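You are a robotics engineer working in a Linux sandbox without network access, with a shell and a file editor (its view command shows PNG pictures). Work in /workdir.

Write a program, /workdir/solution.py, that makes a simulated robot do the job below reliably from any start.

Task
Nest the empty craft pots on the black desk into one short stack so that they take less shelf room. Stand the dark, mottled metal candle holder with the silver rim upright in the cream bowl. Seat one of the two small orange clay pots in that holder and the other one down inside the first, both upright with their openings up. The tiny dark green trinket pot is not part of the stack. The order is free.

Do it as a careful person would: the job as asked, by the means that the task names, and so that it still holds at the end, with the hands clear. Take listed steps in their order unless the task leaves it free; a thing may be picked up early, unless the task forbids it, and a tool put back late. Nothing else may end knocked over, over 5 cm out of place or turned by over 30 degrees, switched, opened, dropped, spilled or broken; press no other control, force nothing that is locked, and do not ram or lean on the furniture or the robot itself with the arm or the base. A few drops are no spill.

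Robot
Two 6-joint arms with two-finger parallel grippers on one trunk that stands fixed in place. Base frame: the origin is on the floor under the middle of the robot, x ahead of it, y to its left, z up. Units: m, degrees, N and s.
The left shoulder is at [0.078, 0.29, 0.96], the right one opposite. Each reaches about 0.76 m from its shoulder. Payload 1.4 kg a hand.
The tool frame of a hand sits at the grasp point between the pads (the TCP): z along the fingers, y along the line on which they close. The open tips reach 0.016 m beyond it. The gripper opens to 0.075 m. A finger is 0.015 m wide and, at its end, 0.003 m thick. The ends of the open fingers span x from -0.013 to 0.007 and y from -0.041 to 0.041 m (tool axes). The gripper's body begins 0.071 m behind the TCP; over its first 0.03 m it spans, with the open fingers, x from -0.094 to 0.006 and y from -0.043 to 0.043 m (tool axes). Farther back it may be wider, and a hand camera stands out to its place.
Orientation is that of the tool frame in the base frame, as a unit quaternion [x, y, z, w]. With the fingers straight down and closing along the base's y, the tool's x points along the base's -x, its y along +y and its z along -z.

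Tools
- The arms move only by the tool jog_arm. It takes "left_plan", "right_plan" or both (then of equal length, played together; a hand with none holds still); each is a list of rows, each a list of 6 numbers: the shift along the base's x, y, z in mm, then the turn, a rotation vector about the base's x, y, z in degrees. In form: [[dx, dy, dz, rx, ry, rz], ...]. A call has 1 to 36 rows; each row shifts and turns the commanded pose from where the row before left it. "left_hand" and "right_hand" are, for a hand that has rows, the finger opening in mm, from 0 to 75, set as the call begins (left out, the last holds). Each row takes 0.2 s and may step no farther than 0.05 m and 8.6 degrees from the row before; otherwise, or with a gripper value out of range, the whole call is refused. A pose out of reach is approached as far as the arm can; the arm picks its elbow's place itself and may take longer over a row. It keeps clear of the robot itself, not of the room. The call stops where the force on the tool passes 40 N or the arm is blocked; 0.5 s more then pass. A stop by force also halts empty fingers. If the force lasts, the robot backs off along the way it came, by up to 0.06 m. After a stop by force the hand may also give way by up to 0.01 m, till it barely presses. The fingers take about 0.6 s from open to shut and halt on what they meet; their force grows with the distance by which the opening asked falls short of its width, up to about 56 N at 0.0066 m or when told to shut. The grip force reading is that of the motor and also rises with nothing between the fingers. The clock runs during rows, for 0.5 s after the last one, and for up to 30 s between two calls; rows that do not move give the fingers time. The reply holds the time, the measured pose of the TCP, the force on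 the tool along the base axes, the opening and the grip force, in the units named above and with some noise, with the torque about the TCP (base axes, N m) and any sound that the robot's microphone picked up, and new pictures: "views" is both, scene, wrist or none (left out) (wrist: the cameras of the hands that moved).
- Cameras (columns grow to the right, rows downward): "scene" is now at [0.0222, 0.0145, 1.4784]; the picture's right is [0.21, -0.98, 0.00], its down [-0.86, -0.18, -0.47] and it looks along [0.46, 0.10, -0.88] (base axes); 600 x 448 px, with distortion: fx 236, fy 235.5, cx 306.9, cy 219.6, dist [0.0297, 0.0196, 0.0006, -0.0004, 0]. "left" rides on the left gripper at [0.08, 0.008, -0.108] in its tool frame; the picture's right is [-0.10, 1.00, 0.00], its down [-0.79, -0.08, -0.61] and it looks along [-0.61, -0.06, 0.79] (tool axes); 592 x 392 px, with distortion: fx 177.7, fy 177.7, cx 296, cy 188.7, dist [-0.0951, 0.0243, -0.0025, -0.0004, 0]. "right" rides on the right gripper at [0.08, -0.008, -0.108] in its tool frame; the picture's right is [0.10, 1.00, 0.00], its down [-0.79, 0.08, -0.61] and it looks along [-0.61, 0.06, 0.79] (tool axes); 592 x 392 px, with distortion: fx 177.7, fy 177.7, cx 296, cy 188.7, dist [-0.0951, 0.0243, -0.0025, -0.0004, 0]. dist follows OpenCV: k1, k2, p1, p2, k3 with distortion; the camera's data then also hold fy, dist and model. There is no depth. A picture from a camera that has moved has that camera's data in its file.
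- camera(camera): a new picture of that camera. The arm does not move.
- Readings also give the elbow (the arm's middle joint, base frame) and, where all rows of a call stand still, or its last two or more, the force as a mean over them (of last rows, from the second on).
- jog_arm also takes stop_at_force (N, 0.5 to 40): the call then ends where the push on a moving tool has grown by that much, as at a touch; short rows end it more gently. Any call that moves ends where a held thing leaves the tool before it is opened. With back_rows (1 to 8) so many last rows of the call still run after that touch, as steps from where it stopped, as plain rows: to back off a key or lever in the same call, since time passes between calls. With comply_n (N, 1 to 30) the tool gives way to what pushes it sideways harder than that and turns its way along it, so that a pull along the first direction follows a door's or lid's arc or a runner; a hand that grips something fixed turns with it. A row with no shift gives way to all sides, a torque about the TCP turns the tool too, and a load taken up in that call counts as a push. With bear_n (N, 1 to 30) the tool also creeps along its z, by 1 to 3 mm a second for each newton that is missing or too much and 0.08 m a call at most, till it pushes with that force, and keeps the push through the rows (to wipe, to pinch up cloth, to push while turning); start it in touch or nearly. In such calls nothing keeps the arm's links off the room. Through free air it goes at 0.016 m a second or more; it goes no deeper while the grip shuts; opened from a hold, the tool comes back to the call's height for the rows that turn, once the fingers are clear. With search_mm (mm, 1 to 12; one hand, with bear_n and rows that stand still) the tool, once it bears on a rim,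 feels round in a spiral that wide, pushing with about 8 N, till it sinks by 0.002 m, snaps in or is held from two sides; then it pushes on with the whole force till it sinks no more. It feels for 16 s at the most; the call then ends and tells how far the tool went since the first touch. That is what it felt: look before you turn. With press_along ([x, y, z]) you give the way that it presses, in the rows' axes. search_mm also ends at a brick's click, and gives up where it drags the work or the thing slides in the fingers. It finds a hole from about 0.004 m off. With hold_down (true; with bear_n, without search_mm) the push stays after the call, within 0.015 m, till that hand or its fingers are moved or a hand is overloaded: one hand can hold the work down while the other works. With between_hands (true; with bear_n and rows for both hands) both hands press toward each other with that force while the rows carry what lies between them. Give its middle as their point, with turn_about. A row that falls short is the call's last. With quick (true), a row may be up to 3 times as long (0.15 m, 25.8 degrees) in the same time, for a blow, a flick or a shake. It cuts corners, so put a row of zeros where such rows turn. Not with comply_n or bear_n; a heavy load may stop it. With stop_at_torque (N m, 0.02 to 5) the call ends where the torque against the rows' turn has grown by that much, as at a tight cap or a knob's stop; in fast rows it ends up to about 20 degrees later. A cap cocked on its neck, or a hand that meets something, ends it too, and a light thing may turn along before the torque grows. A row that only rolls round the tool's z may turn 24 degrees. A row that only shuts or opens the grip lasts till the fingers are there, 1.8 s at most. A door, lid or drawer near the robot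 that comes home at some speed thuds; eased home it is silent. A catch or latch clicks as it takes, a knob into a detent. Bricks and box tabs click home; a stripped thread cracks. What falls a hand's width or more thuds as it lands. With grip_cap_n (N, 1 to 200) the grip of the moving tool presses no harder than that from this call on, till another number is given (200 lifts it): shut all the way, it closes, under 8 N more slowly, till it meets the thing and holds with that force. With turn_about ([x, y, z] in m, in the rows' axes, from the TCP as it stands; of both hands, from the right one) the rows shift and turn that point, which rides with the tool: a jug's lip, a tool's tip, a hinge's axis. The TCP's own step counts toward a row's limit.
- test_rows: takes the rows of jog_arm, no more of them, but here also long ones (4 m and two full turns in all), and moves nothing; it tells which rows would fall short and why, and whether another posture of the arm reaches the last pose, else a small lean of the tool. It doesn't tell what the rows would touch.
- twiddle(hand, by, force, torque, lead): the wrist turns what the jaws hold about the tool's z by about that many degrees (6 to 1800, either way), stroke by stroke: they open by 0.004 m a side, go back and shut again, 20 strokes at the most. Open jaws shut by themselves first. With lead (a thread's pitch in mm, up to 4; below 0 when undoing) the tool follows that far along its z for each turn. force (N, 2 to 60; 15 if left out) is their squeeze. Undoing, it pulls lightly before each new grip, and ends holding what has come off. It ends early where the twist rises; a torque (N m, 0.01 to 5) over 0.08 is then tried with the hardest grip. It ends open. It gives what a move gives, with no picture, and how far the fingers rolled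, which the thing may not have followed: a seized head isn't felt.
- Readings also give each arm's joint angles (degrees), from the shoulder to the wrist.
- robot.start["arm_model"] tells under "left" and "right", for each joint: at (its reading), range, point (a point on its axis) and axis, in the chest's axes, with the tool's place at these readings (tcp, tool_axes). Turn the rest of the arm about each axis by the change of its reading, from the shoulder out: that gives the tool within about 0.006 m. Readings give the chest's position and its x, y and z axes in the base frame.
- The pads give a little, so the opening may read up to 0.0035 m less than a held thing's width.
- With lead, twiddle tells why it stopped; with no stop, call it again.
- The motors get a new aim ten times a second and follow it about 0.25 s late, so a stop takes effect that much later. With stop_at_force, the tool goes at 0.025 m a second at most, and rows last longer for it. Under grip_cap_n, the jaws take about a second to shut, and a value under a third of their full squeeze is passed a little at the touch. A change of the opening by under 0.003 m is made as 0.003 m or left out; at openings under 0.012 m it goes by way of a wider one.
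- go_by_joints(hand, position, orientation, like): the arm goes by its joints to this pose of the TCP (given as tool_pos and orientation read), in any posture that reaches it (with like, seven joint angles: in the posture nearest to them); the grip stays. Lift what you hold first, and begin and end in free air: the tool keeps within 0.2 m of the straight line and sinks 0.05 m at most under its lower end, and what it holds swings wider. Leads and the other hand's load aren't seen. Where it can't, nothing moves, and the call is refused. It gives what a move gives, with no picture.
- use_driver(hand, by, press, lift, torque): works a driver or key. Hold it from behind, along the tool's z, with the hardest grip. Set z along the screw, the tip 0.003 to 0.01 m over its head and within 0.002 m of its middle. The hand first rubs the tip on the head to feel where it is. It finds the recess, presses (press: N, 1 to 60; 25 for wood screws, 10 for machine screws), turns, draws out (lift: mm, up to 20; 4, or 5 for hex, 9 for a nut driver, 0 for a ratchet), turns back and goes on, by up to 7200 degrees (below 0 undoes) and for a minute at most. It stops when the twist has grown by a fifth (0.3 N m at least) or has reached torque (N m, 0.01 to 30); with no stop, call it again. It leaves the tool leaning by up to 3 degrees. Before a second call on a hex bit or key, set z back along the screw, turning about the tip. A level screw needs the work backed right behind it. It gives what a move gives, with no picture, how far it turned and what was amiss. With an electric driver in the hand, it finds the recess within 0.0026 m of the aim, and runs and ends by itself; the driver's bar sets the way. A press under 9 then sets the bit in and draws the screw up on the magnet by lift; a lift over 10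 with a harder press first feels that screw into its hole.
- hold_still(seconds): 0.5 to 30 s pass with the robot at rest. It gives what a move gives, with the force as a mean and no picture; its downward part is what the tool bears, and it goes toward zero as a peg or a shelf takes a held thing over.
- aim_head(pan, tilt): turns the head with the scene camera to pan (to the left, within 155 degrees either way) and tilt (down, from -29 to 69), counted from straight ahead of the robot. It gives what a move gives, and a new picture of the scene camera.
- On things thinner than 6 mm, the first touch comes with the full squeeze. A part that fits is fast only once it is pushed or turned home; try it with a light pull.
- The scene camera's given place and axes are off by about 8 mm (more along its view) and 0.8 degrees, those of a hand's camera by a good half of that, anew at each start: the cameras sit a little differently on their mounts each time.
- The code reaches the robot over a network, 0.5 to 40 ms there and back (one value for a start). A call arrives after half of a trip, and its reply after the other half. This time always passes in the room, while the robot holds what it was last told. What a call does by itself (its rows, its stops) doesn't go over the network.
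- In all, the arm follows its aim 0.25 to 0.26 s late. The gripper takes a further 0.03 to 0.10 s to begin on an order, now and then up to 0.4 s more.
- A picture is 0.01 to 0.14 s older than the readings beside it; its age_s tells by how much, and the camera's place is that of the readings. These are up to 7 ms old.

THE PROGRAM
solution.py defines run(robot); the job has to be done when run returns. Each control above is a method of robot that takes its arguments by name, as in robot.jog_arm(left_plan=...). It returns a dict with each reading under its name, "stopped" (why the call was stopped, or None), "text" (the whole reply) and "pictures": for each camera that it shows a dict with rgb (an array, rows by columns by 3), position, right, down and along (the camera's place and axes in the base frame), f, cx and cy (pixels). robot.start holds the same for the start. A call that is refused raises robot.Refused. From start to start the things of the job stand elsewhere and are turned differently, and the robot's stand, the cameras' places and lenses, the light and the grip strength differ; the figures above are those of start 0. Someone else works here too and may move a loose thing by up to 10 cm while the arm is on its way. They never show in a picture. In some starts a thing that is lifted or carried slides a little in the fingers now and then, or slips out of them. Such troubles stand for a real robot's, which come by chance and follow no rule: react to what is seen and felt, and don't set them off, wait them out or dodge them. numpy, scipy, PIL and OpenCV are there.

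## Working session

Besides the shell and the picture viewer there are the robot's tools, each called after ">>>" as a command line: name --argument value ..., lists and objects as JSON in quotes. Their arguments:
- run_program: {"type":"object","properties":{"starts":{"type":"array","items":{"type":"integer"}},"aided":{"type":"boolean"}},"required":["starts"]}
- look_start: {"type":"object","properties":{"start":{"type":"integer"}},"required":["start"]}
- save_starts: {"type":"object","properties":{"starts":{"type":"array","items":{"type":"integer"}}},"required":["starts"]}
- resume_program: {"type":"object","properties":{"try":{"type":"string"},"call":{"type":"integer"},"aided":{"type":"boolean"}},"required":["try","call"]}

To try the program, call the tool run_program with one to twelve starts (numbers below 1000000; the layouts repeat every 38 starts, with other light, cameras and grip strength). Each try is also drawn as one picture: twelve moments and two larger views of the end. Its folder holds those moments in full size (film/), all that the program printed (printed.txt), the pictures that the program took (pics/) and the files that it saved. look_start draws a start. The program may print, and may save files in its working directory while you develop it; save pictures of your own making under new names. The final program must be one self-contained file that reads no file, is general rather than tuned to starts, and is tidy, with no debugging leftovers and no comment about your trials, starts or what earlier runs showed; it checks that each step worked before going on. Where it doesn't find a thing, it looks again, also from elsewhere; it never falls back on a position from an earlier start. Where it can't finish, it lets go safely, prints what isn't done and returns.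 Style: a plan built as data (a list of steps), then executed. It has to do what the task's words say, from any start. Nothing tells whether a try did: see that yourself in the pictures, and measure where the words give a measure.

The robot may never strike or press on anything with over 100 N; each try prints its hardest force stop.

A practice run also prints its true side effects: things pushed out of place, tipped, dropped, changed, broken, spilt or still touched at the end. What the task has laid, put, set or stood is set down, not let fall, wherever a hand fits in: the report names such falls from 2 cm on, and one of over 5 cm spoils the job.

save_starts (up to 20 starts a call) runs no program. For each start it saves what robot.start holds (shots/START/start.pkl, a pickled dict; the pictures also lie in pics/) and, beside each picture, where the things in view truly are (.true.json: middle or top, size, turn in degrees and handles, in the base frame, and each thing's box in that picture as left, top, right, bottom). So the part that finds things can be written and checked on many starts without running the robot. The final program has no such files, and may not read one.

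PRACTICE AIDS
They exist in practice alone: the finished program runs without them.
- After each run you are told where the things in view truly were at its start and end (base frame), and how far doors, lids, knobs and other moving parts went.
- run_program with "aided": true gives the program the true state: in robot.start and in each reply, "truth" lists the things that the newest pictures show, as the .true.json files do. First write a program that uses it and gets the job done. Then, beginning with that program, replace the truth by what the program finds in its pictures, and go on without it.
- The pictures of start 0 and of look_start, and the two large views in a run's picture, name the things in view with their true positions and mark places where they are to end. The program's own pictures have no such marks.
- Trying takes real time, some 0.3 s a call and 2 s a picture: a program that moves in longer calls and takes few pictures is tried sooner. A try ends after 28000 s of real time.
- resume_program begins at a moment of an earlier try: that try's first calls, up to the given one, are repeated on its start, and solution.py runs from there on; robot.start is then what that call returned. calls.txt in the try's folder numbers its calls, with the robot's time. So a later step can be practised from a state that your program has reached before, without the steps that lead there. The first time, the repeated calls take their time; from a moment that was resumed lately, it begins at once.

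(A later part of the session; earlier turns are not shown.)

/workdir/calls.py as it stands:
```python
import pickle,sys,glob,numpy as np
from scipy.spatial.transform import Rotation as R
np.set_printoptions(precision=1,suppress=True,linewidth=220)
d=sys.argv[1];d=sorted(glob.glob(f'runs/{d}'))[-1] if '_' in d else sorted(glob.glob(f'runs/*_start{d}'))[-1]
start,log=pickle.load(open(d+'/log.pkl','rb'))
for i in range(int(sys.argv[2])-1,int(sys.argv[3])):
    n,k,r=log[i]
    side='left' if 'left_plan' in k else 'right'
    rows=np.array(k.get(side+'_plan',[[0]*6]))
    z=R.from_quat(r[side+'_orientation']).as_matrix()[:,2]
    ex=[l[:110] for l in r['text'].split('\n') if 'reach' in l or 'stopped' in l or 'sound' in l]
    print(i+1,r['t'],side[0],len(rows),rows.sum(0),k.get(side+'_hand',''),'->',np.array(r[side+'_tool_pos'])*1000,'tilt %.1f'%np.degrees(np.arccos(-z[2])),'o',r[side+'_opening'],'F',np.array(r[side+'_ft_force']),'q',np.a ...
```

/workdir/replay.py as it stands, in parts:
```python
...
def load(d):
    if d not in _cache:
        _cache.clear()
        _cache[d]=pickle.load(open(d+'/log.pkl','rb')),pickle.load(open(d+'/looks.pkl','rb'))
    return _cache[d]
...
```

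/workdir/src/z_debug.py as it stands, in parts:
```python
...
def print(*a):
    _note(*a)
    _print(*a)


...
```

```bash
cd /workdir && cat src/a_vision.py
```

```text
"""Nest two clay pots in the candle holder and stand the holder in the bowl.

The head camera maps the desk.  The hands' cameras then fit the things'
outlines, which gives both where a thing is and how far the hand truly is from
its reading.  The job is a list of steps; each one is checked by eye, and the
list is made anew from a fresh map whenever a step fails.
"""
from contextlib import suppress
from dataclasses import dataclass, field, replace
from functools import lru_cache
from itertools import product

import cv2
import numpy as np
from scipy.spatial.transform import Rotation

DESK = 0.74
UP = np.array([0.0, 0.0, 1.0])
TOPPLED = 12


# ---------------------------------------------------------------- geometry

def unit(v):
    return v / max(np.linalg.norm(v), 1e-9)


def turn(rotvec):
    return Rotation.from_rotvec(rotvec).as_matrix()


def rotvec(matrix):
    return Rotation.from_matrix(matrix).as_rotvec()


def swing(a, b):
    """The shortest turn, as a rotation vector, that takes direction a to b."""
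    normal = np.cross(a, b)
    size = np.linalg.norm(normal)
    return np.arctan2(size, a @ b) * (normal / size if size > 1e-9 else np.array([1.0, 0, 0]))


def angle(a, b):
    return np.degrees(np.linalg.norm(swing(a, b)))


def heading(degrees):
    return np.array([np.cos(np.radians(degrees)), np.sin(np.radians(degrees)), 0.0])


def apart(a, b):
    return np.hypot(a[0] - b[0], a[1] - b[1])


def without(things, thing):
    return [t for t in things if t is not thing]


def grid(*axes):
    return np.stack(np.meshgrid(*axes, indexing="ij"), -1).reshape(-1, len(axes))


def ring(radius, height, count=36):
    t = np.linspace(0, 2 * np.pi, count, endpoint=False)
    return np.c_[radius * np.cos(t), radius * np.sin(t), np.full(count, height)]


def leaning(yaw, tilt):
    """The direction that leans by tilt from straight up toward heading yaw."""
    return np.sin(np.radians(tilt)) * heading(yaw) + np.cos(np.radians(tilt)) * UP


def attitude(yaw, tilt, roll=0.0):
    """Tool axes with the fingers leaning from straight down toward heading yaw."""
    return Rotation.from_euler("ZYZ", [yaw, 180 - tilt, roll], degrees=True).as_matrix()


# ------------------------------------------------------------------ things

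@dataclass(frozen=True)
class Shape:
    """A round thing.  Its outline is given by rings (radius, height over the foot).
    What is seated in it has its foot at seat, give or take play (height, lean).
    On its side it leans by lying."""
    radius: float
    height: float
    foot: float
    cue: str
    solids: tuple
    mouth: tuple = None
    seat: float = 0.0
    play: tuple = None
    lying: float = 90.0


POT = Shape(0.027, 0.047, 0.017, "red", (((0.0267, 0.046), (0.0265, 0.036)), ((0.0233, 0.036), (0.017, 0.0))),
            (0.0263, 0.0463), 0.026, (0.002, 3), 80.0)
HOLDER = Shape(0.042, 0.062, 0.042, "dark", (((0.0417, 0.0616), (0.0415, 0.0)),), (0.0386, 0.062), 0.0035, (0.0005, 1))
BOWL = Shape(0.064, 0.043, 0.046, "cream", (), (0.0642, 0.042), 0.009, (0.0015, 5))
TRINKET = Shape(0.026, 0.052, 0.026, "dark",
                (((0.014, 0.0), (0.024, 0.012), (0.026, 0.022), (0.019, 0.035), (0.006, 0.046)),))


@dataclass(eq=False)
class Thing:
    """pos is the middle of its foot; on is what it is seated in."""
    name: str
    shape: Shape
    pos: np.ndarray
    axis: np.ndarray = field(default_factory=UP.copy)
    on: "Thing" = None

    def points(self, local):
        return np.asarray(local) @ turn(swing(UP, self.axis)).T + self.pos

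    def at(self, height):
        return self.pos + height * self.axis

    @property
    def middle(self):
        return self.at(self.shape.height / 2)

    @property
    def top(self):
        return self.at(self.shape.height)

    @property
    def seat(self):
        return self.at(self.shape.seat)

    @property
    def tilt(self):
        return angle(self.axis, UP)

    @property
    def body(self):
        """Points whose hull is the thing's outside."""
        shape = self.shape
        return self.points(np.vstack([ring(*r) for r in sum(shape.solids, ()) or ((shape.foot, 0), shape.mouth)]))

    @property
    def root(self):
        return self.on.root if self.on else self

    def rides(self, other):
        return self.on is not None and (self.on is other or self.on.rides(other))

    def rested(self, place, axis=UP, floor=DESK):
        """A copy that rests on the floor with this axis and with its middle over place."""
        thing = replace(self, pos=np.r_[place[:2], 0] - axis * self.shape.height / 2, axis=axis, on=None)
        return replace(thing, pos=thing.pos + UP * (floor - thing.body[:, 2].min()))

    def follow(self, before, after):
        """Move as if fixed to a thing that went from one pose to another."""
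        rotation = turn(swing(before.axis, after.axis))
        self.pos, self.axis = after.pos + rotation @ (self.pos - before.pos), rotation @ self.axis

    def move(self, to, things):
        """Take on another pose, together with all that is seated in it."""
        before = replace(self)
        for thing in things:
            if thing is self or thing.rides(self):
                thing.follow(before, to)

    def cylindrical(self, points):
        """Each point's height along the axis, and how far outside the wall it lies."""
        shape, offsets = self.shape, points - self.pos
        height = offsets @ self.axis
        wall = shape.foot + (shape.radius - shape.foot) * np.clip(1.3 * height / shape.height, 0, 1)
        return height, np.linalg.norm(offsets - height[..., None] * self.axis, axis=-1) - wall

    def distance(self, points):
        """How near the nearest of the points comes to this thing.  Only the bowl has room for a hand inside."""
        height, outside = self.cylindrical(points)
        if self.shape is BOWL:
            outside = np.minimum(np.abs(outside) - 0.002, np.maximum(outside, height - self.shape.seat))
        return np.max([outside, height - self.shape.height, -height], 0).min()

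    def hides(self, points, eye):
        """Which of the points this thing's wall or floor hides from the eye."""
        rays = points[:, None] + np.linspace(0.004, 1, 120)[:, None] * (eye - points)[:, None]
        height, outside = self.cylindrical(rays)
        level = (height > 0) & (height < self.shape.height + 0.002)
        from_outside = (level & (outside >= 0)).any(1) | (height[:, 0] < 0)
        return (level & (outside < 0)).any(1) & from_outside


# ------------------------------------------------------------------ vision

@dataclass
class Outline:
    """Points in a thing's frame, their outward normals in the picture, and the share of the whole that they are."""
    features: tuple
    cue: str
    points: np.ndarray
    normals: np.ndarray
    share: float


class View:
    """A picture, its camera, and the cues in which the things stand out."""

    def __init__(self, picture):
        self.rgb = np.asarray(picture["rgb"], np.float32)
        self.pos = np.array(picture["position"], float)
        axes = np.array([picture["right"], picture["down"], picture["along"]], float).T
        self.rot = Rotation.from_matrix(axes).as_matrix()
        self.lens = np.array([[picture["f"], 0, picture["cx"]],
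                              [0, picture.get("fy", picture["f"]), picture["cy"]], [0, 0, 1]], float)
        self.dist = np.array(picture.get("dist", np.zeros(5)), float)
        soft = cv2.GaussianBlur(self.rgb, (0, 0), 0.7)
        light = np.sqrt(soft.mean(2) + 10) / 4.5
        red, green, blue = soft.transpose(2, 0, 1)
        cast, around = np.median((red + 5) / (green + 5)), cv2.GaussianBlur(red + green, (0, 0), 5)
        self.cues = {"dark": -light,
                     "cream": light + 14 * (green - blue) / (green + blue + 20),
                     "red": 3 * np.clip((red - cast * green) / (around + 20), 0, 0.45),
                     "glow": np.sqrt(np.maximum(red - 0.8 * green, 0) + 5) / 4.5}
        self.free = np.zeros(light.shape, np.float32)
        self.free[4:-4, 4:-4] = 1

    def pixels(self, points):
        local = (np.asarray(points) - self.pos) @ self.rot
        depth = np.maximum(local[..., 2], 0.25 * np.linalg.norm(local, axis=-1))
        x, y = local[..., 0] / depth, local[..., 1] / depth
        k1, k2, p1, p2, k3 = self.dist
        r = x * x + y * y
        gain = 1 + r * (k1 + r * (k2 + r * k3))
        bent = np.stack([x * gain + 2 * p1 * x * y + p2 * (r + 2 * x * x),
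                         y * gain + p1 * (r + 2 * y * y) + 2 * p2 * x * y], -1)
        return bent * self.lens.diagonal()[:2] + self.lens[:2, 2]

    def ray(self, pixel):
        flat = cv2.undistortPointsIter(np.array([[pixel]], float), self.lens, self.dist, None, None, (3, 40, 1e-6))
        return unit(self.rot @ np.append(flat.ravel(), 1))

    def on_level(self, pixel, z):
        ray = self.ray(pixel)
        return self.pos + ray * (z - self.pos[2]) / min(ray[2], -0.05)

    @staticmethod
    def sample(image, pixels):
        pixels = np.atleast_2d(pixels).astype(np.float32)
        flat = pixels.reshape(len(pixels), -1, 2)
        values = cv2.remap(image, flat[..., 0], flat[..., 1], cv2.INTER_LINEAR)
        return values.reshape(pixels.shape[:-1] + image.shape[2:])

    def cover(self, points):
        """Leave out of all fits what lies behind these points' hull."""
        cv2.fillConvexPoly(self.free, cv2.convexHull(self.pixels(points).astype(np.int32)), 0)

    def hull(self, thing, rings):
        local = np.vstack([ring(*r) for r in rings])
        pixels = self.pixels(thing.points(local)).astype(np.float32)
        order = cv2.convexHull(pixels, returnPoints=False).ravel()
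        return local[order], pixels[order]

    def features(self, thing, others):
        """The cue, the solids and the mouth by which a thing shows from here.  Of a pot down in the holder
        only the lip is lit.  From above, the holder's wall mirrors the bowl; from the side, it has no mouth."""
        shape = thing.shape
        steep = unit(self.pos - thing.top) @ thing.axis
        if shape is POT:
            sunk = any(o.shape is HOLDER and np.linalg.norm(o.at(0.052) - thing.top) < 0.02 for o in others)
            return ("glow", (), shape.mouth) if sunk else (shape.cue, shape.solids, None)
        if shape is HOLDER:
            mirrors = steep > 0.6 and any(o.shape is BOWL and apart(o.pos, thing.pos) < 0.08 for o in others)
            return shape.cue, () if mirrors else shape.solids, shape.mouth if steep > 0.12 else None
        return shape.cue, shape.solids, shape.mouth

    def outline(self, thing, others, features=None, count=48):
        """The part of a thing's outline that nothing hides."""
        cue, solids, mouth = features = features or self.features(thing, others)
        loops = [self.hull(thing, rings) for rings in solids + (((mouth,),) if mouth else ())]
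        polygons = [pixels for _, pixels in loops[:len(solids)]]
        alike = [self.hull(o, rings)[1] for o in others if o.shape is thing.shape for rings in solids]
        points, normals, total = [], [], 0
        for index, (local, pixels) in enumerate(loops):
            number = count * 3 // 2 if index == len(solids) else count * 2 // 3 if mouth else count
            steps = np.roll(pixels, -1, 0) - pixels
            lengths = np.linalg.norm(steps, axis=1) + 1e-9
            ends = np.cumsum(lengths)
            along = (np.arange(number) + 0.5) / number * ends[-1]
            side = np.searchsorted(ends, along)
            part = (1 - (ends[side] - along) / lengths[side])[:, None]
            spots = local[side] + part * (np.roll(local, -1, 0) - local)[side]
            seen = (pixels[side] + part * steps[side]).tolist()

            def clear_of(polygon, margin):
                return np.array([cv2.pointPolygonTest(polygon, p, True) < -margin for p in seen])

            keep = np.ones(number, bool)
            if index < len(solids):
                for polygon in polygons[:index] + polygons[index + 1:]:
                    keep &= clear_of(polygon, 0.7)
                if mouth:
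                    keep &= spots[:, 2] < mouth[1] - 0.004
            total += keep.sum()
            for polygon in alike:
                keep &= clear_of(polygon, 2.0)
            points.append(spots[keep])
            normals.append((steps[side][:, ::-1] * [1, -1] / lengths[side, None])[keep])
        points, normals = np.vstack(points), np.vstack(normals)
        if len(points):
            world = thing.points(points)
            keep = self.sample(self.free, self.pixels(world)) > 0.99
            for other in others:
                keep &= ~other.hides(world, self.pos)
            points, normals = points[keep], normals[keep]
        return Outline(features, cue, points, normals, len(points) / max(total, 1))

    def edges(self, cue, pixels, normals, reach):
        """The nearest strong edge along each normal, and how clear it is (0 to 1)."""
        offsets = np.arange(-reach - 1, reach + 1.01, 0.5)
        values = self.sample(self.cues[cue], pixels[:, None] + offsets[:, None] * normals[:, None])
        falls, offsets = values[:, :-4] - values[:, 4:], offsets[2:-2]
        best = np.argmax(falls * np.exp(-0.5 * (offsets / reach) ** 2), 1)
        inner = np.clip(best, 1, len(offsets) - 2)
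        a, b, c = (falls[np.arange(len(pixels)), inner + k] for k in (-1, 0, 1))
        shift = offsets[inner] + 0.5 * np.clip(0.5 * (a - c) / np.minimum(a - 2 * b + c, -1e-6), -1, 1)
        return pixels + shift[:, None] * normals, np.clip(b / 0.18, 0, 1) * (best == inner)

    def contrast(self, outline, pixels):
        """For each placing of an outline (a row of pixels), how well its cue falls off across it."""
        inner, outer = (self.sample(self.cues[outline.cue], pixels + k * outline.normals) for k in (-1.4, 1.4))
        return (np.tanh((inner - outer) / 0.15) * self.sample(self.free, pixels)).mean(-1)


@dataclass
class Match:
    """A thing's outline and the picture's edges that go with it."""
    outline: Outline
    edges: np.ndarray
    weights: np.ndarray

    @classmethod
    def of(cls, view, thing, others, reach, features=None):
        outline = view.outline(thing, others, features)
        if len(outline.points) < 8:
            return None
        pixels = view.pixels(thing.points(outline.points))
        return cls(outline, *view.edges(outline.cue, pixels, outline.normals, reach))

    def misses(self, view, world):
        return ((view.pixels(world) - self.edges) * self.outline.normals).sum(1)

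    def quality(self, view, thing):
        return float(np.mean(self.weights * (np.abs(self.misses(view, thing.points(self.outline.points))) < 1.2)))

    def slopes(self, view, thing):
        world = thing.points(self.outline.points)
        misses = self.misses(view, world)
        slopes = np.array([self.misses(view, world + 1e-5 * e) - misses for e in np.eye(3)]).T / 1e-5
        return world, misses, slopes


@dataclass
class Fit:
    thing: Thing
    match: Match = None
    quality: float = 0.0

    @property
    def share(self):
        return self.match.outline.share if self.match else 0.0


def nudged(thing, step):
    """A thing shifted, and turned about its middle."""
    axis = turn(step[3:]) @ thing.axis
    return replace(thing, pos=thing.middle + step[:3] - axis * thing.shape.height / 2, axis=axis)


def leeway(shift, lean):
    """The six ways in which a pose may be off, as columns of shift and turn."""
    return np.diag(np.r_[np.broadcast_to(shift, 3), np.radians(np.broadcast_to(lean, 3))])


def snap(view, guess, others, modes, reaches=(3, 2, 2), blur=0.0, features=None):
    """Fit a thing to the edges near its guessed outline, within the leeway given by modes.
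    All edges together may be out by about blur pixels."""
    thing, amounts, features = guess, np.zeros(7), features or view.features(guess, others)
    for reach in reaches:
        match = Match.of(view, thing, others, reach, features)
        if match is None:
            return Fit(thing)
        for _ in range(2):
            world, misses, slopes = match.slopes(view, thing)
            misses += blur * amounts[6]
            jacobian = np.c_[np.c_[slopes, np.cross(world - thing.middle, slopes)] @ modes, np.full(len(misses), blur)]
            weighted = jacobian.T * (match.weights / (1 + (misses / (0.35 * reach)) ** 2))
            amounts -= np.linalg.solve(weighted @ jacobian + np.eye(7), weighted @ misses + amounts)
            thing = nudged(guess, modes @ amounts[:6])
    match.edges -= blur * amounts[6] * match.outline.normals
    return Fit(thing, match, match.quality(view, thing))


def contrasts(view, guess, others, steps):
    """The contrast of a thing's outline after each of these shifts and turns."""
    outline = view.outline(guess, others, count=28)
    if len(outline.points) < 6:
        return np.zeros(len(steps))
    arms = guess.points(outline.points) - guess.middle
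    placings = arms @ turn(-steps[:, 3:]) + guess.middle + steps[:, None, :3]
    return view.contrast(outline, view.pixels(placings))


def sweep(view, guess, others, reach):
    """The best place for a thing on its level, within reach of the guess, and the contrast there."""
    steps = grid(*[np.linspace(-reach, reach, 21)] * 2, *[[0]] * 4)
    scores = contrasts(view, guess, others, steps)
    return nudged(guess, steps[scores.argmax()]), scores.max()


def spot(view, guess, others, span):
    """Look for a thing at its guessed place, then within span pixels of it, nearer or farther too."""
    near = snap(view, guess, others, leeway(0.005, 2))
    if near.quality > 0.8:
        return near
    sight = guess.middle - view.pos
    across = unit(np.cross(sight, view.rot[:, 1]))
    axes = np.array([across, unit(np.cross(sight, across))]) * np.linalg.norm(sight) / view.lens[0, 0]
    tries = grid(*[np.arange(-span, span + 1, 1.8)] * 2, np.linspace(-1, 1, 5) * min(0.18, 0.04 + span / 200))
    steps = np.c_[tries @ np.vstack([axes, sight]), np.zeros_like(tries)]
    scores = contrasts(view, guess, others, steps) - 0.08 * (tries[:, :2] ** 2).sum(1) / span ** 2
    best, features = Fit(guess), view.features(guess, others)
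    for _ in range(3):
        index = scores.argmax()
        around = [nudged(o, steps[index]) if o.rides(guess) else o for o in others]
        fit = snap(view, nudged(guess, steps[index]), around, leeway(0.02, 4), (5, 3, 2, 2), 0, features)
        best = max(best, fit, key=lambda f: f.quality)
        if best.quality > 0.75:
            break
        scores[np.linalg.norm(tries - tries[index], axis=1) < 5] = -1
    return best if best.quality > near.quality + 0.1 else near


def fit_seated(view, thing, others):
    """Fit a seated thing where it was last seen or, if that is clearly better, anywhere in its seat."""
    base = thing.on
    height, lean = base.shape.play
    anywhere, _ = sweep(view, replace(thing, pos=base.seat, axis=base.axis), others, 0.012)
    modes = leeway((0.002, 0.002, height), lean)
    near, far = (snap(view, guess, others, modes, (4, 3, 3), 0.5) for guess in (thing, anywhere))
    return far if far.quality > near.quality + 0.08 and far.share > 0.5 else near


def tumble(views, thing, others):
    """The resting pose that fits all the pictures best: upright, leaning, on its side or upside down."""
    floor = max([DESK] + [o.seat[2] for o in others if o.shape is BOWL and apart(o.pos, thing.middle) < 0.05])
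    best = Fit(thing)
    for tilt, step in ((0, 360), (thing.shape.lying, 20), (180, 360), (35, 45)):
        for yaw in range(0, 360, step):
            guess = thing.rested(thing.middle, leaning(yaw, tilt), floor)
            fits = [spot(view, guess, others, 30) for view in views]
            quality = np.mean([fit.quality for fit in fits]) + 0.1 * (tilt == 0) - 0.1 * (tilt == 35)
            if quality > best.quality:
                axis = sum(fit.thing.axis for fit in fits)
                axis = leaning(np.degrees(np.arctan2(axis[1], axis[0])), angle(axis, UP) if tilt == 35 else tilt)
                place = views[-1].on_level(views[-1].pixels(fits[-1].thing.middle), guess.middle[2])
                best = Fit(thing.rested(place, axis, floor), quality=quality)
    return best


def scan(view, shape, others=()):
    """The likeliest places of such a thing on the desk, with their contrast, best first."""
    tiles = grid(np.arange(0.3, 0.95, 0.1), np.arange(-0.55, 0.6, 0.1), [DESK])
    found = []
    for thing, score in sorted((sweep(view, Thing("", shape, tile), (), 0.05) for tile in tiles), key=lambda f: -f[1]):
        known = [*others, *(f[0] for f in found)]
        if all(apart(thing.pos, o.pos) > 0.8 * (shape.radius + o.shape.radius) for o in known):
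            found.append((thing, score))
    return found
```

```bash
cd /workdir && ls runs | tail -30; ls runs/*025_start251 | head; python3 calls.py 025_start251 130 150 2>&1 | cut -c1-260; cat src/z_debug.py
```

```text
026_start246
027_start246
028_start246
029_start246
030_start246
031_start246
032_start251
033_start251
034_start241
035_start241
036_start240
036_start246
036_start269
036_start276
036_start277
036_start279
036_start285
037_start246
038_start269
039_start269
040_start276
041_start285
042_start240
042_start241
042_start246
042_start269
042_start276
042_start277
042_start279
042_start285
calls.txt
film
film.png
pics
printed.txt
solution.py
Traceback (most recent call last):
  File "/workdir/calls.py", line 5, in <module>
    start,log=pickle.load(open(d+'/log.pkl','rb'))
                          ~~~~^^^^^^^^^^^^^^^^^^^
FileNotFoundError: [Errno 2] No such file or directory: 'runs/025_start251/log.pkl'


# ---- development hooks (not part of the final program)
import pickle as _pickle
import time as _time
np.set_printoptions(precision=1, suppress=True, linewidth=200)
_run, _look, _looks, _log, _lines = run, Hand.look, [], [], []
_NAMES = {POT: "small clay pot", HOLDER: "votive holder", BOWL: "sorting bowl"}
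_print = print


def _note(*a):
    _lines.append(" ".join(map(str, a)))


def print(*a):
    _note(*a)
    _print(*a)


class _Robot:
    def __init__(self, robot):
        self._r, self.start, self.Refused, self.n = robot, robot.start, robot.Refused, 0

    def __getattr__(self, name):
        def call(**k):
            reply = getattr(self._r, name)(**k)
            self.n += 1
            extra = [l for l in reply["text"].split("\n") if not l.startswith(("t:", "left_", "right_", "chest", "head", "left joints", "right joints", "truth", "stops so far"))]
            if reply.get("stopped"):
                print(f"  !! call {self.n} t={reply.get('t')}", extra)
            elif extra:
                _note(f"  !! call {self.n} t={reply.get('t')}", extra)
            _log.append((name, k, reply))
            return reply
        return call


def _pack(things):
    return [(t.name, t.pos.copy(), t.axis.copy(), things.index(t.on) if t.on else None) for t in things]


def _debug_look(self, things, target=None, span=24):
    state = dict(side=self.side, shift=self.shift, twist=self.twist, mount=self.mount, doubt=self.doubt, seen_from=self.seen_from,
                 load=things.index(self.load) if self.load else None, held=self.held and (self.held.pos, self.held.axis),
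                 planned=self.planned and (self.planned.pos, self.planned.rot, self.planned.opening), things=_pack(things), target=things.index(target) if target else None, span=span, call=len(_log))
    seen = _look(self, things, target, span)
    view = self.view
    im = cv2.resize((255 * (view.rgb / 255) ** 0.75).astype(np.uint8), None, fx=2, fy=2, interpolation=cv2.INTER_CUBIC)
    line = f"L{len(_looks):02d} c{self.robot.n} {self.side[0]} z={self.pos[2]:.3f} o={self.opening * 1000:.1f} miss={np.round((self.goal[0] - self.reading()[0]) * 1000).astype(int)} sh={np.round(self.shift * 1000).astype(int)} tw={np.degrees(rotvec(self.twist))}"
    for t in things:
        held = self.load and t.root is self.load
        points = view.outline(t, without(things, t)).points
        for u in view.pixels(t.points(points)) if len(points) else ():
            cv2.circle(im, tuple(int(round(c * 2 + 0.5)) for c in u), 1, (0, 255, 255) if held else (0, 255, 0) if t in seen else (255, 0, 0), -1)
        if held and t is self.load or target is not None and t.root is target.root:
            line += f" | {t.name}{'*' if held else ''} q{seen.get(t, 0):.2f} {np.round((t.pos - [0, 0, DESK]) * 1000).astype(int)} {angle(t.axis, UP):.0f}d"
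            T = [x for x in self.reply.get("truth", []) if x["name"] == _NAMES.get(t.shape)]
            if T:
                x = min(T, key=lambda x: np.linalg.norm((x["centre"] - t.middle) * [1, 1, 2]))
                line += f" e{np.round((t.middle - x['centre']) * 1000).astype(int)} {x['tilt']}d"
    _note(line + f" n{len(seen)}")
    cv2.putText(im, f"L{len(_looks):02d}", (360, 20), 0, 0.6, (255, 255, 0), 2)
    cv2.imwrite(f"look{len(_looks):02d}.jpg", im[:560, :, ::-1])
    _looks.append(state)
    return seen


Hand.look = _debug_look
_plan, _take, _calibrate = Job.plan, Job.take, Hand.calibrate


def _debug_plan(self):
    t = _time.process_time()
    _note("map", [(x.name[:7], *np.round(x.pos[:2] * 1000).astype(int).tolist(), round(x.tilt), x.on and x.on.name) for x in self.things])
    steps = _plan(self)
    print(f"plan {_time.process_time() - t:.0f}s:", "; ".join(f"{s.thing.name}>{s.base.name if s.base else np.round(s.spot[:2] * 100).astype(int)}{'' if s.axis[2] > 0.9 else 'lying'} {s.hand.side[0]}{angle(s.way.take.rot[:, 2], -UP):.0f}{'N' if s.way.haul else 'E' if abs(s.way.take.rot[2, 1]) > 0.9 else 'R' if s.way.pinches else ''}" for s in steps))
    return steps


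def _debug_take(self, step):
    _note("==", step.thing.name, step.base and step.base.name, step.hand.side, np.round(step.way.take.pos * 1000))
    return _take(self, step)


def _debug_calibrate(self):
    score = _calibrate(self)
    _note(f"calibrate {self.side} {score:.2f}", self.mount * 1000)
    return score


_tumble, _tumbles = tumble, []


def tumble(views, thing, others):
    t = _time.process_time()
    fit = _tumble(views, thing, others)
    T = [x for x in _log[-1][2].get("truth", []) if x["name"] == _NAMES.get(thing.shape)]
    x = min(T, key=lambda x: np.linalg.norm(x["centre"] - thing.middle)) if T else None
    print(f"tumble{len(_tumbles)} {_time.process_time() - t:.0f}s {thing.name} q{fit.quality:.2f} tilt {fit.thing.tilt:.0f} yaw {np.degrees(np.arctan2(*fit.thing.axis[1::-1])):.0f}", np.round(fit.thing.middle * 1000), "truth", x and (x["centre"], x["tilt"]))
    _tumbles.append(([dict(rgb=v.rgb.astype(np.uint8), pos=v.pos, rot=v.rot, lens=v.lens, dist=v.dist, free=v.free.astype(np.uint8)) for v in views], _pack([replace(t, on=None) for t in [thing] + others]), x))
    return fit


Job.plan, Job.take, Hand.calibrate = _debug_plan, _debug_take, _debug_calibrate


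def run(robot):
    try:
        r = _Robot(robot)
        _run(r)
        x = r.aim_head(pan=0, tilt=52)
        print("end tilts", [(t["name"][-6:], t.get("tilt")) for t in x.get("truth", []) if "trinket" not in t["name"]])
    finally:
        open("notes.txt", "w").write("\n".join(_lines) + "\n")
        _pickle.dump((robot.start, _log), open("log.pkl", "wb"))
        _pickle.dump(_looks, open("looks.pkl", "wb"))
        _pickle.dump(_tumbles, open("tumbles.pkl", "wb"))
```

```bash
cd /workdir && sed -n 125,150p runs/025_start251/calls.txt | cut -c1-220; cat runs/025_start251/printed.txt | head -20; ls runs/032_start251 runs/033_start251; cat runs/033_start251/printed.txt | cut -c1-220 | head -40; cat probe.py; cat calls.py
```

```text
125 178.9 s jog_arm
126 180.2 s jog_arm
127 181.2 s jog_arm
128 181.9 s jog_arm
129 183.1 s jog_arm
130 184.1 s jog_arm
131 185.4 s jog_arm
132 186.3 s jog_arm
133 187.2 s jog_arm
134 188.3 s jog_arm
135 189.5 s jog_arm
136 190.4 s jog_arm
137 191.3 s jog_arm
138 192.4 s jog_arm
139 193.2 s jog_arm
140 194.6 s jog_arm
141 197.7 s jog_arm
142 198.7 s jog_arm
143 199.4 s jog_arm
144 200.3 s jog_arm
145 205.7 s jog_arm
146 206.7 s aim_head
147 208.2 s aim_head
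148 210.1 s aim_head
149 211.6 s aim_head
150 213.1 s aim_head
Setback: the holder is not where it was
Not done: the stack is unfinished, because not all of its things are to be seen
runs/032_start251:
calls.txt
film
film.png
pics
printed.txt
solution.py

runs/033_start251:
calls.txt
film
film.png
pics
printed.txt
solution.py
195.3 left [0.3723, -0.0073, 0.8197] 32.7 0.0597 0.0 [-0.8, 0.3, 0.9] [([0.376, 0.009, 0.772], 1), ([0.379, 0.003, 0.768], 1), ([0.378, 0.004, 0.794], 1)]
import numpy as np
from scipy.spatial.transform import Rotation
np.set_printoptions(precision=0, suppress=True)
def run(robot):
    r = robot.start
    side = "left" if r["left_tool_pos"][2] < r["right_tool_pos"][2] else "right"
    base = np.array([0.06, 0.3 if side == "left" else -0.3, 0])
    p0 = np.array(r[side + "_tool_pos"])
    out = (p0 - base) * [1, 1, 0]; out /= np.linalg.norm(out)
    lat = np.cross([0, 0, 1], out); F = np.array([out, lat, [0, 0, 1]])
    at = []
    def do(n, dx, dz, dt, still=1, o=None, **k):
        if o is not None: k[side + "_hand"] = o
        rows = [list(np.r_[out * dx + [0, 0, dz], -lat * dt] / max(n, 1))] * n + [[0] * 6] * still
        r = robot.jog_arm(**{side + "_plan": rows}, views="wrist", **k)
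        z = Rotation.from_quat(r[side + "_orientation"]).as_matrix()[:, 2]
        T = [t for t in r.get("truth", []) if "holder" in t["name"]]
        if T and not at: at.append(np.array(T[0]["centre"]))
        print((n, dx, dz, dt, o), "hand", F @ (r[side + "_tool_pos"] - p0) * 1000, "t%.0f o%.0f g%.0f el%.0f" % (np.degrees(np.arccos(-z[2])), r[side + "_opening"] * 1000, r[side + "_finger_force"], r[side + "_joint angles"][3]),
              *([F @ (T[0]["centre"] - at[0]) * 1000, "%dd" % T[0]["tilt"]] if T else []), (r["stopped"] or "")[:60], "OOR" * ("out of reach" in r["text"]))
    do(0, 0, 0, 0)
    script(do)
import pickle,sys,glob,numpy as np
from scipy.spatial.transform import Rotation as R
np.set_printoptions(precision=1,suppress=True,linewidth=220)
d=sys.argv[1];d=sorted(glob.glob(f'runs/{d}'))[-1] if '_' in d else sorted(glob.glob(f'runs/*_start{d}'))[-1]
start,log=pickle.load(open(d+'/log.pkl','rb'))
for i in range(int(sys.argv[2])-1,int(sys.argv[3])):
    n,k,r=log[i]
    side='left' if 'left_plan' in k else 'right'
    rows=np.array(k.get(side+'_plan',[[0]*6]))
    z=R.from_quat(r[side+'_orientation']).as_matrix()[:,2]
    ex=[l[:110] for l in r['text'].split('\n') if 'reach' in l or 'stopped' in l or 'sound' in l]
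    print(i+1,r['t'],side[0],len(rows),rows.sum(0),k.get(side+'_hand',''),'->',np.array(r[side+'_tool_pos'])*1000,'tilt %.1f'%np.degrees(np.arccos(-z[2])),'o',r[side+'_opening'],'F',np.array(r[side+'_ft_force']),'q',np.array(r[side+'_joint angles'])[[1,3,4,5]],[e[e.find('row'):] for e in ex])
```

```bash
cd /workdir && cat runs/032_start251/solution.py; cat runs/032_start251/printed.txt | cut -c1-250; echo ------; cat runs/033_start251/solution.py; tail -3 runs/033_start251/calls.txt; ls runs/025_start251/pics | tail -40 | head -20; grep -l "" runs/*/notes.txt | wc -l
```

```text
import numpy as np
from scipy.spatial.transform import Rotation
def run(robot):
    r = robot.start
    side = "left" if r["left_tool_pos"][2] < r["right_tool_pos"][2] else "right"
    for k in range(1):
        z = Rotation.from_quat(r[side + "_orientation"]).as_matrix()[:, 2]
        r = robot.jog_arm(**{side + "_plan": [[0] * 6]}, views="both")
        print(r["t"], side, r[side + "_tool_pos"], round(np.degrees(np.arccos(-z[2])), 1), r[side + "_opening"], r[side + "_finger_force"], r[side + "_ft_force"],
              [(t["centre"], t["tilt"]) for t in r.get("truth", []) if "holder" in t["name"] or "clay" in t["name"]])
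193.9 left [0.3723, -0.0074, 0.8197] 32.9 0.0513 39.8 [-0.7, 0.2, 0.7] [([0.376, 0.01, 0.771], 0), ([0.379, 0.004, 0.767], 0), ([0.379, 0.005, 0.793], 1)]
------
import numpy as np
from scipy.spatial.transform import Rotation
def run(robot):
    r = robot.start
    side = "left" if r["left_tool_pos"][2] < r["right_tool_pos"][2] else "right"
    for k in range(1):
        z = Rotation.from_quat(r[side + "_orientation"]).as_matrix()[:, 2]
        r = robot.jog_arm(**{side + "_plan": [[0] * 6]}, views="both")
        print(r["t"], side, r[side + "_tool_pos"], round(np.degrees(np.arccos(-z[2])), 1), r[side + "_opening"], r[side + "_finger_force"], r[side + "_ft_force"],
              [(t["centre"], t["tilt"]) for t in r.get("truth", []) if "holder" in t["name"] or "clay" in t["name"]])
139 193.2 s jog_arm
140 194.6 s jog_arm
141 195.3 s jog_arm
130_left.json
130_left.png
140_left.json
140_left.png
148_left.json
148_left.png
150_left.json
150_left.png
153_left.json
153_left.png
165_left.json
165_left.png
170_left.json
170_left.png
171_left.json
171_left.png
174_scene.json
174_scene.png
175_scene.json
175_scene.png
87
```

```bash
cd /workdir && cat > t42.py <<'EOF'
import pickle,glob,numpy as np
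rows=[]
for f in sorted(glob.glob('runs/*/log.pkl')):
    try: start,log=pickle.load(open(f,'rb'))
    except Exception as e: continue
    prev=start
    for i,(n,k,r) in enumerate(log):
        for s in ('left','right'):
            if n=='jog_arm' and s+'_hand' in k and s+'_opening' in prev:
                o=prev[s+'_opening']*1000; a=k[s+'_hand']
                if abs(a-o-10)<0.2 and prev[s+'_finger_force']>10:
                    nxt=log[i+1][2] if i+1<len(log) else r
                    rows.append((f.split('/')[1],i+1,o,a,r[s+'_opening']*1000,r[s+'_finger_force'],nxt[s+'_opening']*1000))
        prev=r
    del log
pickle.dump(rows,open('release.pkl','wb'))
EOF
timeout 550 python3 t42.py; python3 -c "
import pickle,numpy as np
R=pickle.load(open('/workdir/release.pkl','rb'))
for big in (1,0):
    A=[r for r in R if (r[2]>30)==big]
    d=np.array([r[3]-r[4] for r in A]);print(len(A),np.percentile(d,[0,5,25,50,75,95,100]).round(1), 'held',np.percentile([r[2] for r in A],[0,5,50,95,100]).round(1))
    for r in sorted(A,key=lambda r:r[4]-r[3])[:8]: print('  ',r[0],r[1],np.round(r[2:],1))
"
```

```text
108 [-0.4 -0.2 -0.1  0.   0.1  0.2  0.7] held [45.1 45.3 50.2 52.6 52.8]
   012_start3 206 [52.2 62.2 61.5  0.1 62.4]
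   015_start48 169 [51.5 61.5 60.8  0.  61.6]
   015_start51 168 [47.1 57.1 56.7  0.  57. ]
   022_start16 365 [45.5 55.5 55.1  0.1 55.4]
   023_start1 251 [51.1 61.1 60.8  0.1 60.8]
   012_start24 125 [45.4 55.4 55.2  0.  55.2]
   020_start155 44 [51.4 61.4 61.2  0.  61.2]
   021_start19 305 [49.5 59.5 59.3  0.  59.3]
205 [-0.4 -0.2 -0.1  0.   0.1  0.2  0.3] held [1.5 1.8 3.9 8.2 9.4]
   023_start1 346 [ 9.4 19.4 19.1  0.1 19.1]
   023_start1 177 [ 7.8 17.8 17.5  0.  17.5]
   012_start18 55 [ 1.8 11.8 11.5  0.1 11.5]
   015_start32 181 [ 7.6 17.6 17.4  0.2 17.4]
   016_start94 99 [ 8.  18.  17.8  0.  17.8]
   012_start19 210 [ 2.3 12.3 12.1  0.  12.1]
   012_start24 51 [ 2.2 12.2 12.   0.  12. ]
   012_start24 86 [ 2.  12.  11.8  0.1 11.8]
```

```bash
cd /workdir && cat runs/042_start241/printed.txt | cut -c1-330; grep -n "left the tool" runs/*/notes.txt | cut -c1-200 | tail -20
```

```text
plan 13s: holder>[38 10] r49N; pot>holder l12R; pot>pot l12; holder>bowl l27R
  !! call 27 t=67.1 ['stopped in row 4 (right hand): the held thing left the tool; the commanded pose is now the measured one']
haul el56 | o33 m11,0,6 t51 > 1,-5,2 2d
Setback: stopped in row 4 (right hand): the held thing left the tool; the commanded pose is now the measured one
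tumble0 6s pot q1.10 tilt 0 yaw 0 [426.   6. 764.] truth ([0.423, -0.011, 0.763], 0)
tumble1 7s pot q1.09 tilt 0 yaw 0 [388. 330. 764.] truth ([0.39, 0.309, 0.763], 0)
plan 11s: holder>[38 10] r49N; pot>holder l12R; pot>pot r17; holder>bowl l27R
Setback: the holder is not where it was
tumble2 8s pot q1.08 tilt 0 yaw 0 [429.   7. 764.] truth ([0.423, -0.011, 0.763], 0)
tumble3 8s pot q1.08 tilt 0 yaw 0 [394. 329. 764.] truth ([0.39, 0.309, 0.763], 0)
plan 3s: holder>[38 10] r42R; pot>holder l12R; pot>pot l17; holder>bowl l22R
Not done: practice: stopped after the haul
end tilts [('holder', 0), ('g bowl', 0), ('ay pot', 0), ('ay pot', 0)]
runs/022_start26/notes.txt:95:  !! call 229 t=538.5 ['stopped in row 10 (right hand): the held thing left the tool; the commanded pose is now the measured one']
runs/022_start26/notes.txt:96:Setback: stopped in row 10 (right hand): the held thing left the tool; the commanded pose is now the measured one
runs/022_start26/notes.txt:130:  !! call 313 t=715.7 ['stopped in row 11 (right hand): the held thing left the tool; the commanded pose is now the measured one']
runs/022_start26/notes.txt:131:Setback: stopped in row 11 (right hand): the held thing left the tool; the commanded pose is now the measured one
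runs/022_start4/notes.txt:69:  !! call 207 t=432.7 ['stopped in row 9 (left hand): the held thing left the tool; the commanded pose is now the measured one']
runs/022_start4/notes.txt:70:Setback: stopped in row 9 (left hand): the held thing left the tool; the commanded pose is now the measured one
runs/023_start0/notes.txt:64:  !! call 210 t=426.5 ['stopped in row 7 (right hand): the held thing left the tool; the commanded pose is now the measured one']
runs/023_start0/notes.txt:65:Setback: stopped in row 7 (right hand): the held thing left the tool; the commanded pose is now the measured one
runs/023_start0/notes.txt:80:  !! call 241 t=502.2 ['stopped in row 2 (left hand): the held thing left the tool; the commanded pose is now the measured one']
runs/023_start0/notes.txt:81:Setback: stopped in row 2 (left hand): the held thing left the tool; the commanded pose is now the measured one
runs/023_start0/notes.txt:97:  !! call 278 t=590.5 ['stopped in row 6 (left hand): the held thing left the tool; the commanded pose is now the measured one']
runs/023_start0/notes.txt:98:Setback: stopped in row 6 (left hand): the held thing left the tool; the commanded pose is now the measured one
runs/026_start246/notes.txt:40:  !! call 134 t=257.8 ['stopped in row 8 (right hand): the held thing left the tool; the commanded pose is now the measured one']
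runs/026_start246/notes.txt:41:Setback: stopped in row 8 (right hand): the held thing left the tool; the commanded pose is now the measured one
runs/036_start269/notes.txt:64:  !! call 126 t=250.0 ['stopped in row 2 (right hand): the held thing left the tool; the commanded pose is now the measured one']
runs/036_start269/notes.txt:65:Setback: stopped in row 2 (right hand): the held thing left the tool; the commanded pose is now the measured one
runs/036_start276/notes.txt:32:  !! call 60 t=163.4 ['stopped in row 2 (right hand): the held thing left the tool; the commanded pose is now the measured one']
runs/036_start276/notes.txt:33:Setback: stopped in row 2 (right hand): the held thing left the tool; the commanded pose is now the measured one
runs/042_start241/notes.txt:10:  !! call 27 t=67.1 ['stopped in row 4 (right hand): the held thing left the tool; the commanded pose is now the measured one']
runs/042_start241/notes.txt:12:Setback: stopped in row 4 (right hand): the held thing left the tool; the commanded pose is now the measured one
```

```bash
cd /workdir && cat runs/042_start241/notes.txt | sed -e 's/ sh=.*tw=\[[^]]*\]//' -e 's/  */ /g' | cut -c1-220 | head -50; python3 calls.py 042_start241 20 33 | cut -c1-230
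```

```text
calibrate left 0.95 [ 5.5 1.8 -5.8]
calibrate right 0.90 [ 0. -1. -4.]
map [('bowl', 605, 335, 0, None), ('holder', 730, -35, 0, None), ('pot', 425, -5, 0, None), ('pot', 390, 320, 0, None), ('trinket', 450, 440, 0, None)]
plan 13s: holder>[38 10] r49N; pot>holder l12R; pot>pot l12; holder>bowl l27R
== holder None right [-48. -9. 50.]
L00 c15 r z=0.903 o=48.0 miss=[ 3 2 -1] | holder q0.97 [724 -32 0] 0d e[6 8 0] 0d n2
L01 c17 r z=0.892 o=48.0 miss=[ 0 -1 0] | holder q0.87 [725 -34 0] 0d e[7 6 0] 0d n1
L02 c20 r z=0.836 o=48.0 miss=[1 0 0] | holder q0.89 [725 -34 0] 0d e[7 6 0] 0d n1
L03 c23 r z=0.783 o=48.0 miss=[1 2 3] | holder q0.94 [723 -33 0] 0d e[5 7 0] 0d n1
 !! call 27 t=67.1 ['stopped in row 4 (right hand): the held thing left the tool; the commanded pose is now the measured one']
haul el56 | o33 m11,0,6 t51 > 1,-5,2 2d
Setback: stopped in row 4 (right hand): the held thing left the tool; the commanded pose is now the measured one
L04 c34 r z=0.895 o=19.8 miss=[ 0 0 -13] | holder q0.99 [714 -21 0] 0d e[13 16 0] 0d n2
L05 c35 r z=0.894 o=19.8 miss=[ 0 0 -13] | holder q0.99 [714 -21 0] 0d e[13 16 0] 0d n1
L06 c37 r z=0.885 o=19.8 miss=[-4 0 -6] n2
L07 c39 r z=0.879 o=19.8 miss=[ 0 -1 -5] n1
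tumble0 6s pot q1.10 tilt 0 yaw 0 [426. 6. 764.] truth ([0.423, -0.011, 0.763], 0)
L08 c42 l z=0.885 o=20.2 miss=[-3 -2 -3] n1
L09 c44 l z=0.873 o=20.2 miss=[-1 -1 -1] n1
tumble1 7s pot q1.09 tilt 0 yaw 0 [388. 330. 764.] truth ([0.39, 0.309, 0.763], 0)
map [('bowl', 599, 332, 0, None), ('holder', 715, -20, 0, None), ('pot', 426, -8, 0, None), ('pot', 394, 320, 0, None), ('trinket', 455, 445, 0, None)]
plan 11s: holder>[38 10] r49N; pot>holder l12R; pot>pot r17; holder>bowl l27R
== holder None right [-48. 9. 50.]
L10 c47 r z=0.916 o=48.0 miss=[ 3 1 -15] | holder q0.90 [713 -22 0] 0d e[12 15 0] 0d n1
L11 c49 r z=0.906 o=44.2 miss=[ -1 1 -13] | holder q0.89 [708 -20 0] 0d e[ 7 17 0] 0d n1
L12 c57 r z=0.842 o=43.8 miss=[-2 -1 -1] | holder q0.00 [708 -20 0] 0d e[99 46 0] 0d n0
L13 c58 r z=0.842 o=43.8 miss=[-2 -1 -1] | holder q0.00 [708 -20 0] 0d e[99 46 0] 0d n0
Setback: the holder is not where it was
L14 c65 r z=0.883 o=18.9 miss=[ 1 1 -12] | holder q0.98 [610 -52 0] 0d e[11 16 0] 0d n2
L15 c66 r z=0.883 o=18.9 miss=[ 1 1 -12] | holder q0.97 [610 -50 0] 0d e[11 18 0] 0d n2
L16 c68 r z=0.885 o=18.9 miss=[-1 1 -5] n2
L17 c70 r z=0.881 o=18.9 miss=[-1 -2 -5] n1
tumble2 8s pot q1.08 tilt 0 yaw 0 [429. 7. 764.] truth ([0.423, -0.011, 0.763], 0)
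L18 c73 l z=0.892 o=20.2 miss=[-2 -1 -4] n3
L19 c75 l z=0.878 o=20.2 miss=[-1 0 2] n0
tumble3 8s pot q1.08 tilt 0 yaw 0 [394. 329. 764.] truth ([0.39, 0.309, 0.763], 0)
map [('bowl', 597, 339, 0, None), ('holder', 609, -59, 0, None), ('pot', 428, -2, 0, None), ('pot', 395, 320, 0, None), ('trinket', 455, 445, 0, None)]
plan 3s: holder>[38 10] r42R; pot>holder l12R; pot>pot l17; holder>bowl l22R
== holder None right [-1. 39. 58.]
L20 c78 r z=0.916 o=22.1 miss=[ -1 1 -13] | holder q0.93 [606 -47 0] 0d e[ 7 21 0] 0d n2
L21 c82 r z=0.846 o=22.1 miss=[ 0 0 -1] | holder q0.91 [605 -47 0] 0d e[ 6 21 0] 0d n2
L22 c93 r z=0.794 o=22.1 miss=[1 1 3] | holder q0.88 [606 -44 0] 0d e[ 7 24 0] 0d n2
L23 c100 r z=0.864 o=2.2 miss=[1 0 1] | holder* q0.96 [607 -44 65] 1d e[ 7 23 1] 1d n2
L24 c102 r z=0.872 o=2.2 miss=[-4 0 -6] | holder* q0.96 [382 91 72] 1d e[ 7 14 2] 1d n2
L25 c106 r z=0.833 o=2.2 miss=[0 1 1] | holder* q0.93 [377 94 34] 0d e[ 4 10 2] 2d n2
L26 c116 r z=0.803 o=2.2 miss=[-1 -2 -3] | holder* q0.91 [382 102 4] 0d e[ 6 10 3] 2d n2
L27 c120 r z=0.875 o=12.2 miss=[-1 0 1] | holder q0.88 [386 102 0] 0d e[10 10 0] 0d n3
Not done: practice: stopped after the haul
end tilts [('holder', 0), ('g bowl', 0), ('ay pot', 0), ('ay pot', 0)]
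20 58.3 r 1 [0. 0. 0. 0. 0. 0.]  -> [677.  -57.  822.8] tilt 46.5 o 0.048 F [-7.  -1.2  1.2] q [63.2 61.7  8.7 86.3] []
21 59.8 r 4 [ -0.8   0.7 -22.4   0.2   0.8   0.1]  -> [676.4 -58.  797.7] tilt 45.0 o 0.048 F [-6.5 -1.   2. ] q [66.6 60.   8.5 85.8] []
22 61.1 r 4 [  6.3   2.6 -24.    0.   -0.    0. ]  -> [682.1 -56.2 773.1] tilt 45.0 o 0.048 F [-6.7 -3.   2.2] q [71.3 56.4  7.5 85.8] []
23 61.9 r 1 [0. 0. 0. 0. 0. 0.]  -> [682.1 -56.2 773.1] tilt 45.0 o 0.048 F [-7.7 -1.3  2.1] q [71.3 56.4  7.5 85.8] []
24 62.9 r 2 [-2.7  0.6  3.1 -0.   0.2  0.4]  -> [681.6 -54.8 773.7] tilt 45.1 o 0.048 F [-2.5 -0.8  0.6] q [71.2 56.5  7.3 85.9] []
25 63.7 r 1 [0. 0. 0. 0. 0. 0.]  -> [681.6 -54.8 773.7] tilt 45.1 o 0.048 F [-1.8 -0.1  0.4] q [71.2 56.5  7.3 85.9] []
26 64.9 r 3 [-7.4 -3.  -8.   0.  -0.   0. ] 31.70663132997817 -> [683.3 -52.4 777.5] tilt 48.1 o 0.033 F [-4.7 -1.5  1.3] q [70.2 59.9  2.  85.2] []
27 67.1 r 12 [-16.7  -6.7   4.2  -4.6  11.4  -0. ] 0.0 -> [671.1 -57.3 770.4] tilt 42.2 o 0.009 F [-0.2 -0.1 -1.4] q [70.  57.7 10.2 85.6] ['row 4 (right hand): the held thing left the tool; the commanded pose is now the measured 
28 68.5 r 4 [0. 0. 0. 0. 0. 0.] 14.0 -> [670.9 -57.2 770.2] tilt 42.2 o 0.0141 F [-0.6 -0.4  0.8] q [70.1 57.7 10.2 85.6] []
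29 71.4 r 12 [  0.    0.  104.2   0.    0.   -0. ]  -> [669.4 -58.  861.1] tilt 41.0 o 0.0141 F [-0.2 -0.1 -1.2] q [61.5 52.4 25.2 85.6] []
30 72.3 r 2 [ 1.5  0.6 11.9  0.4 -1.  -0. ]  -> [671.9 -57.  874.5] tilt 42.3 o 0.0141 F [12.9  3.6 -1.7] q [60.5 52.  25.4 85.6] []
31 78.3 r 27 [-395.5 -423.2  135.   -50.6   19.3   25.8]  -> [ 279.7 -481.  1021.6] tilt 24.6 o 0.0141 F [ 3.6 -1.   1.4] q [ -9.7 104.7  60.7  86.1] []
32 79.3 r 1 [0 0 0 0 0 0]  -> [ 279.7 -481.  1021.6] tilt 24.6 o 0.0141 F [ 2.7 -1.3  0.5] q [ -9.7 104.8  60.7  86.1] []
33 86.4 r 25 [ 356.9  405.5 -140.    -0.3  -18.8   47.8] 20.0 -> [632.1 -75.3 883. ] tilt 44.2 o 0.0198 F [-5.8 -2.6 -1.2] q [52.2 59.7 23.8 91.7] []
```

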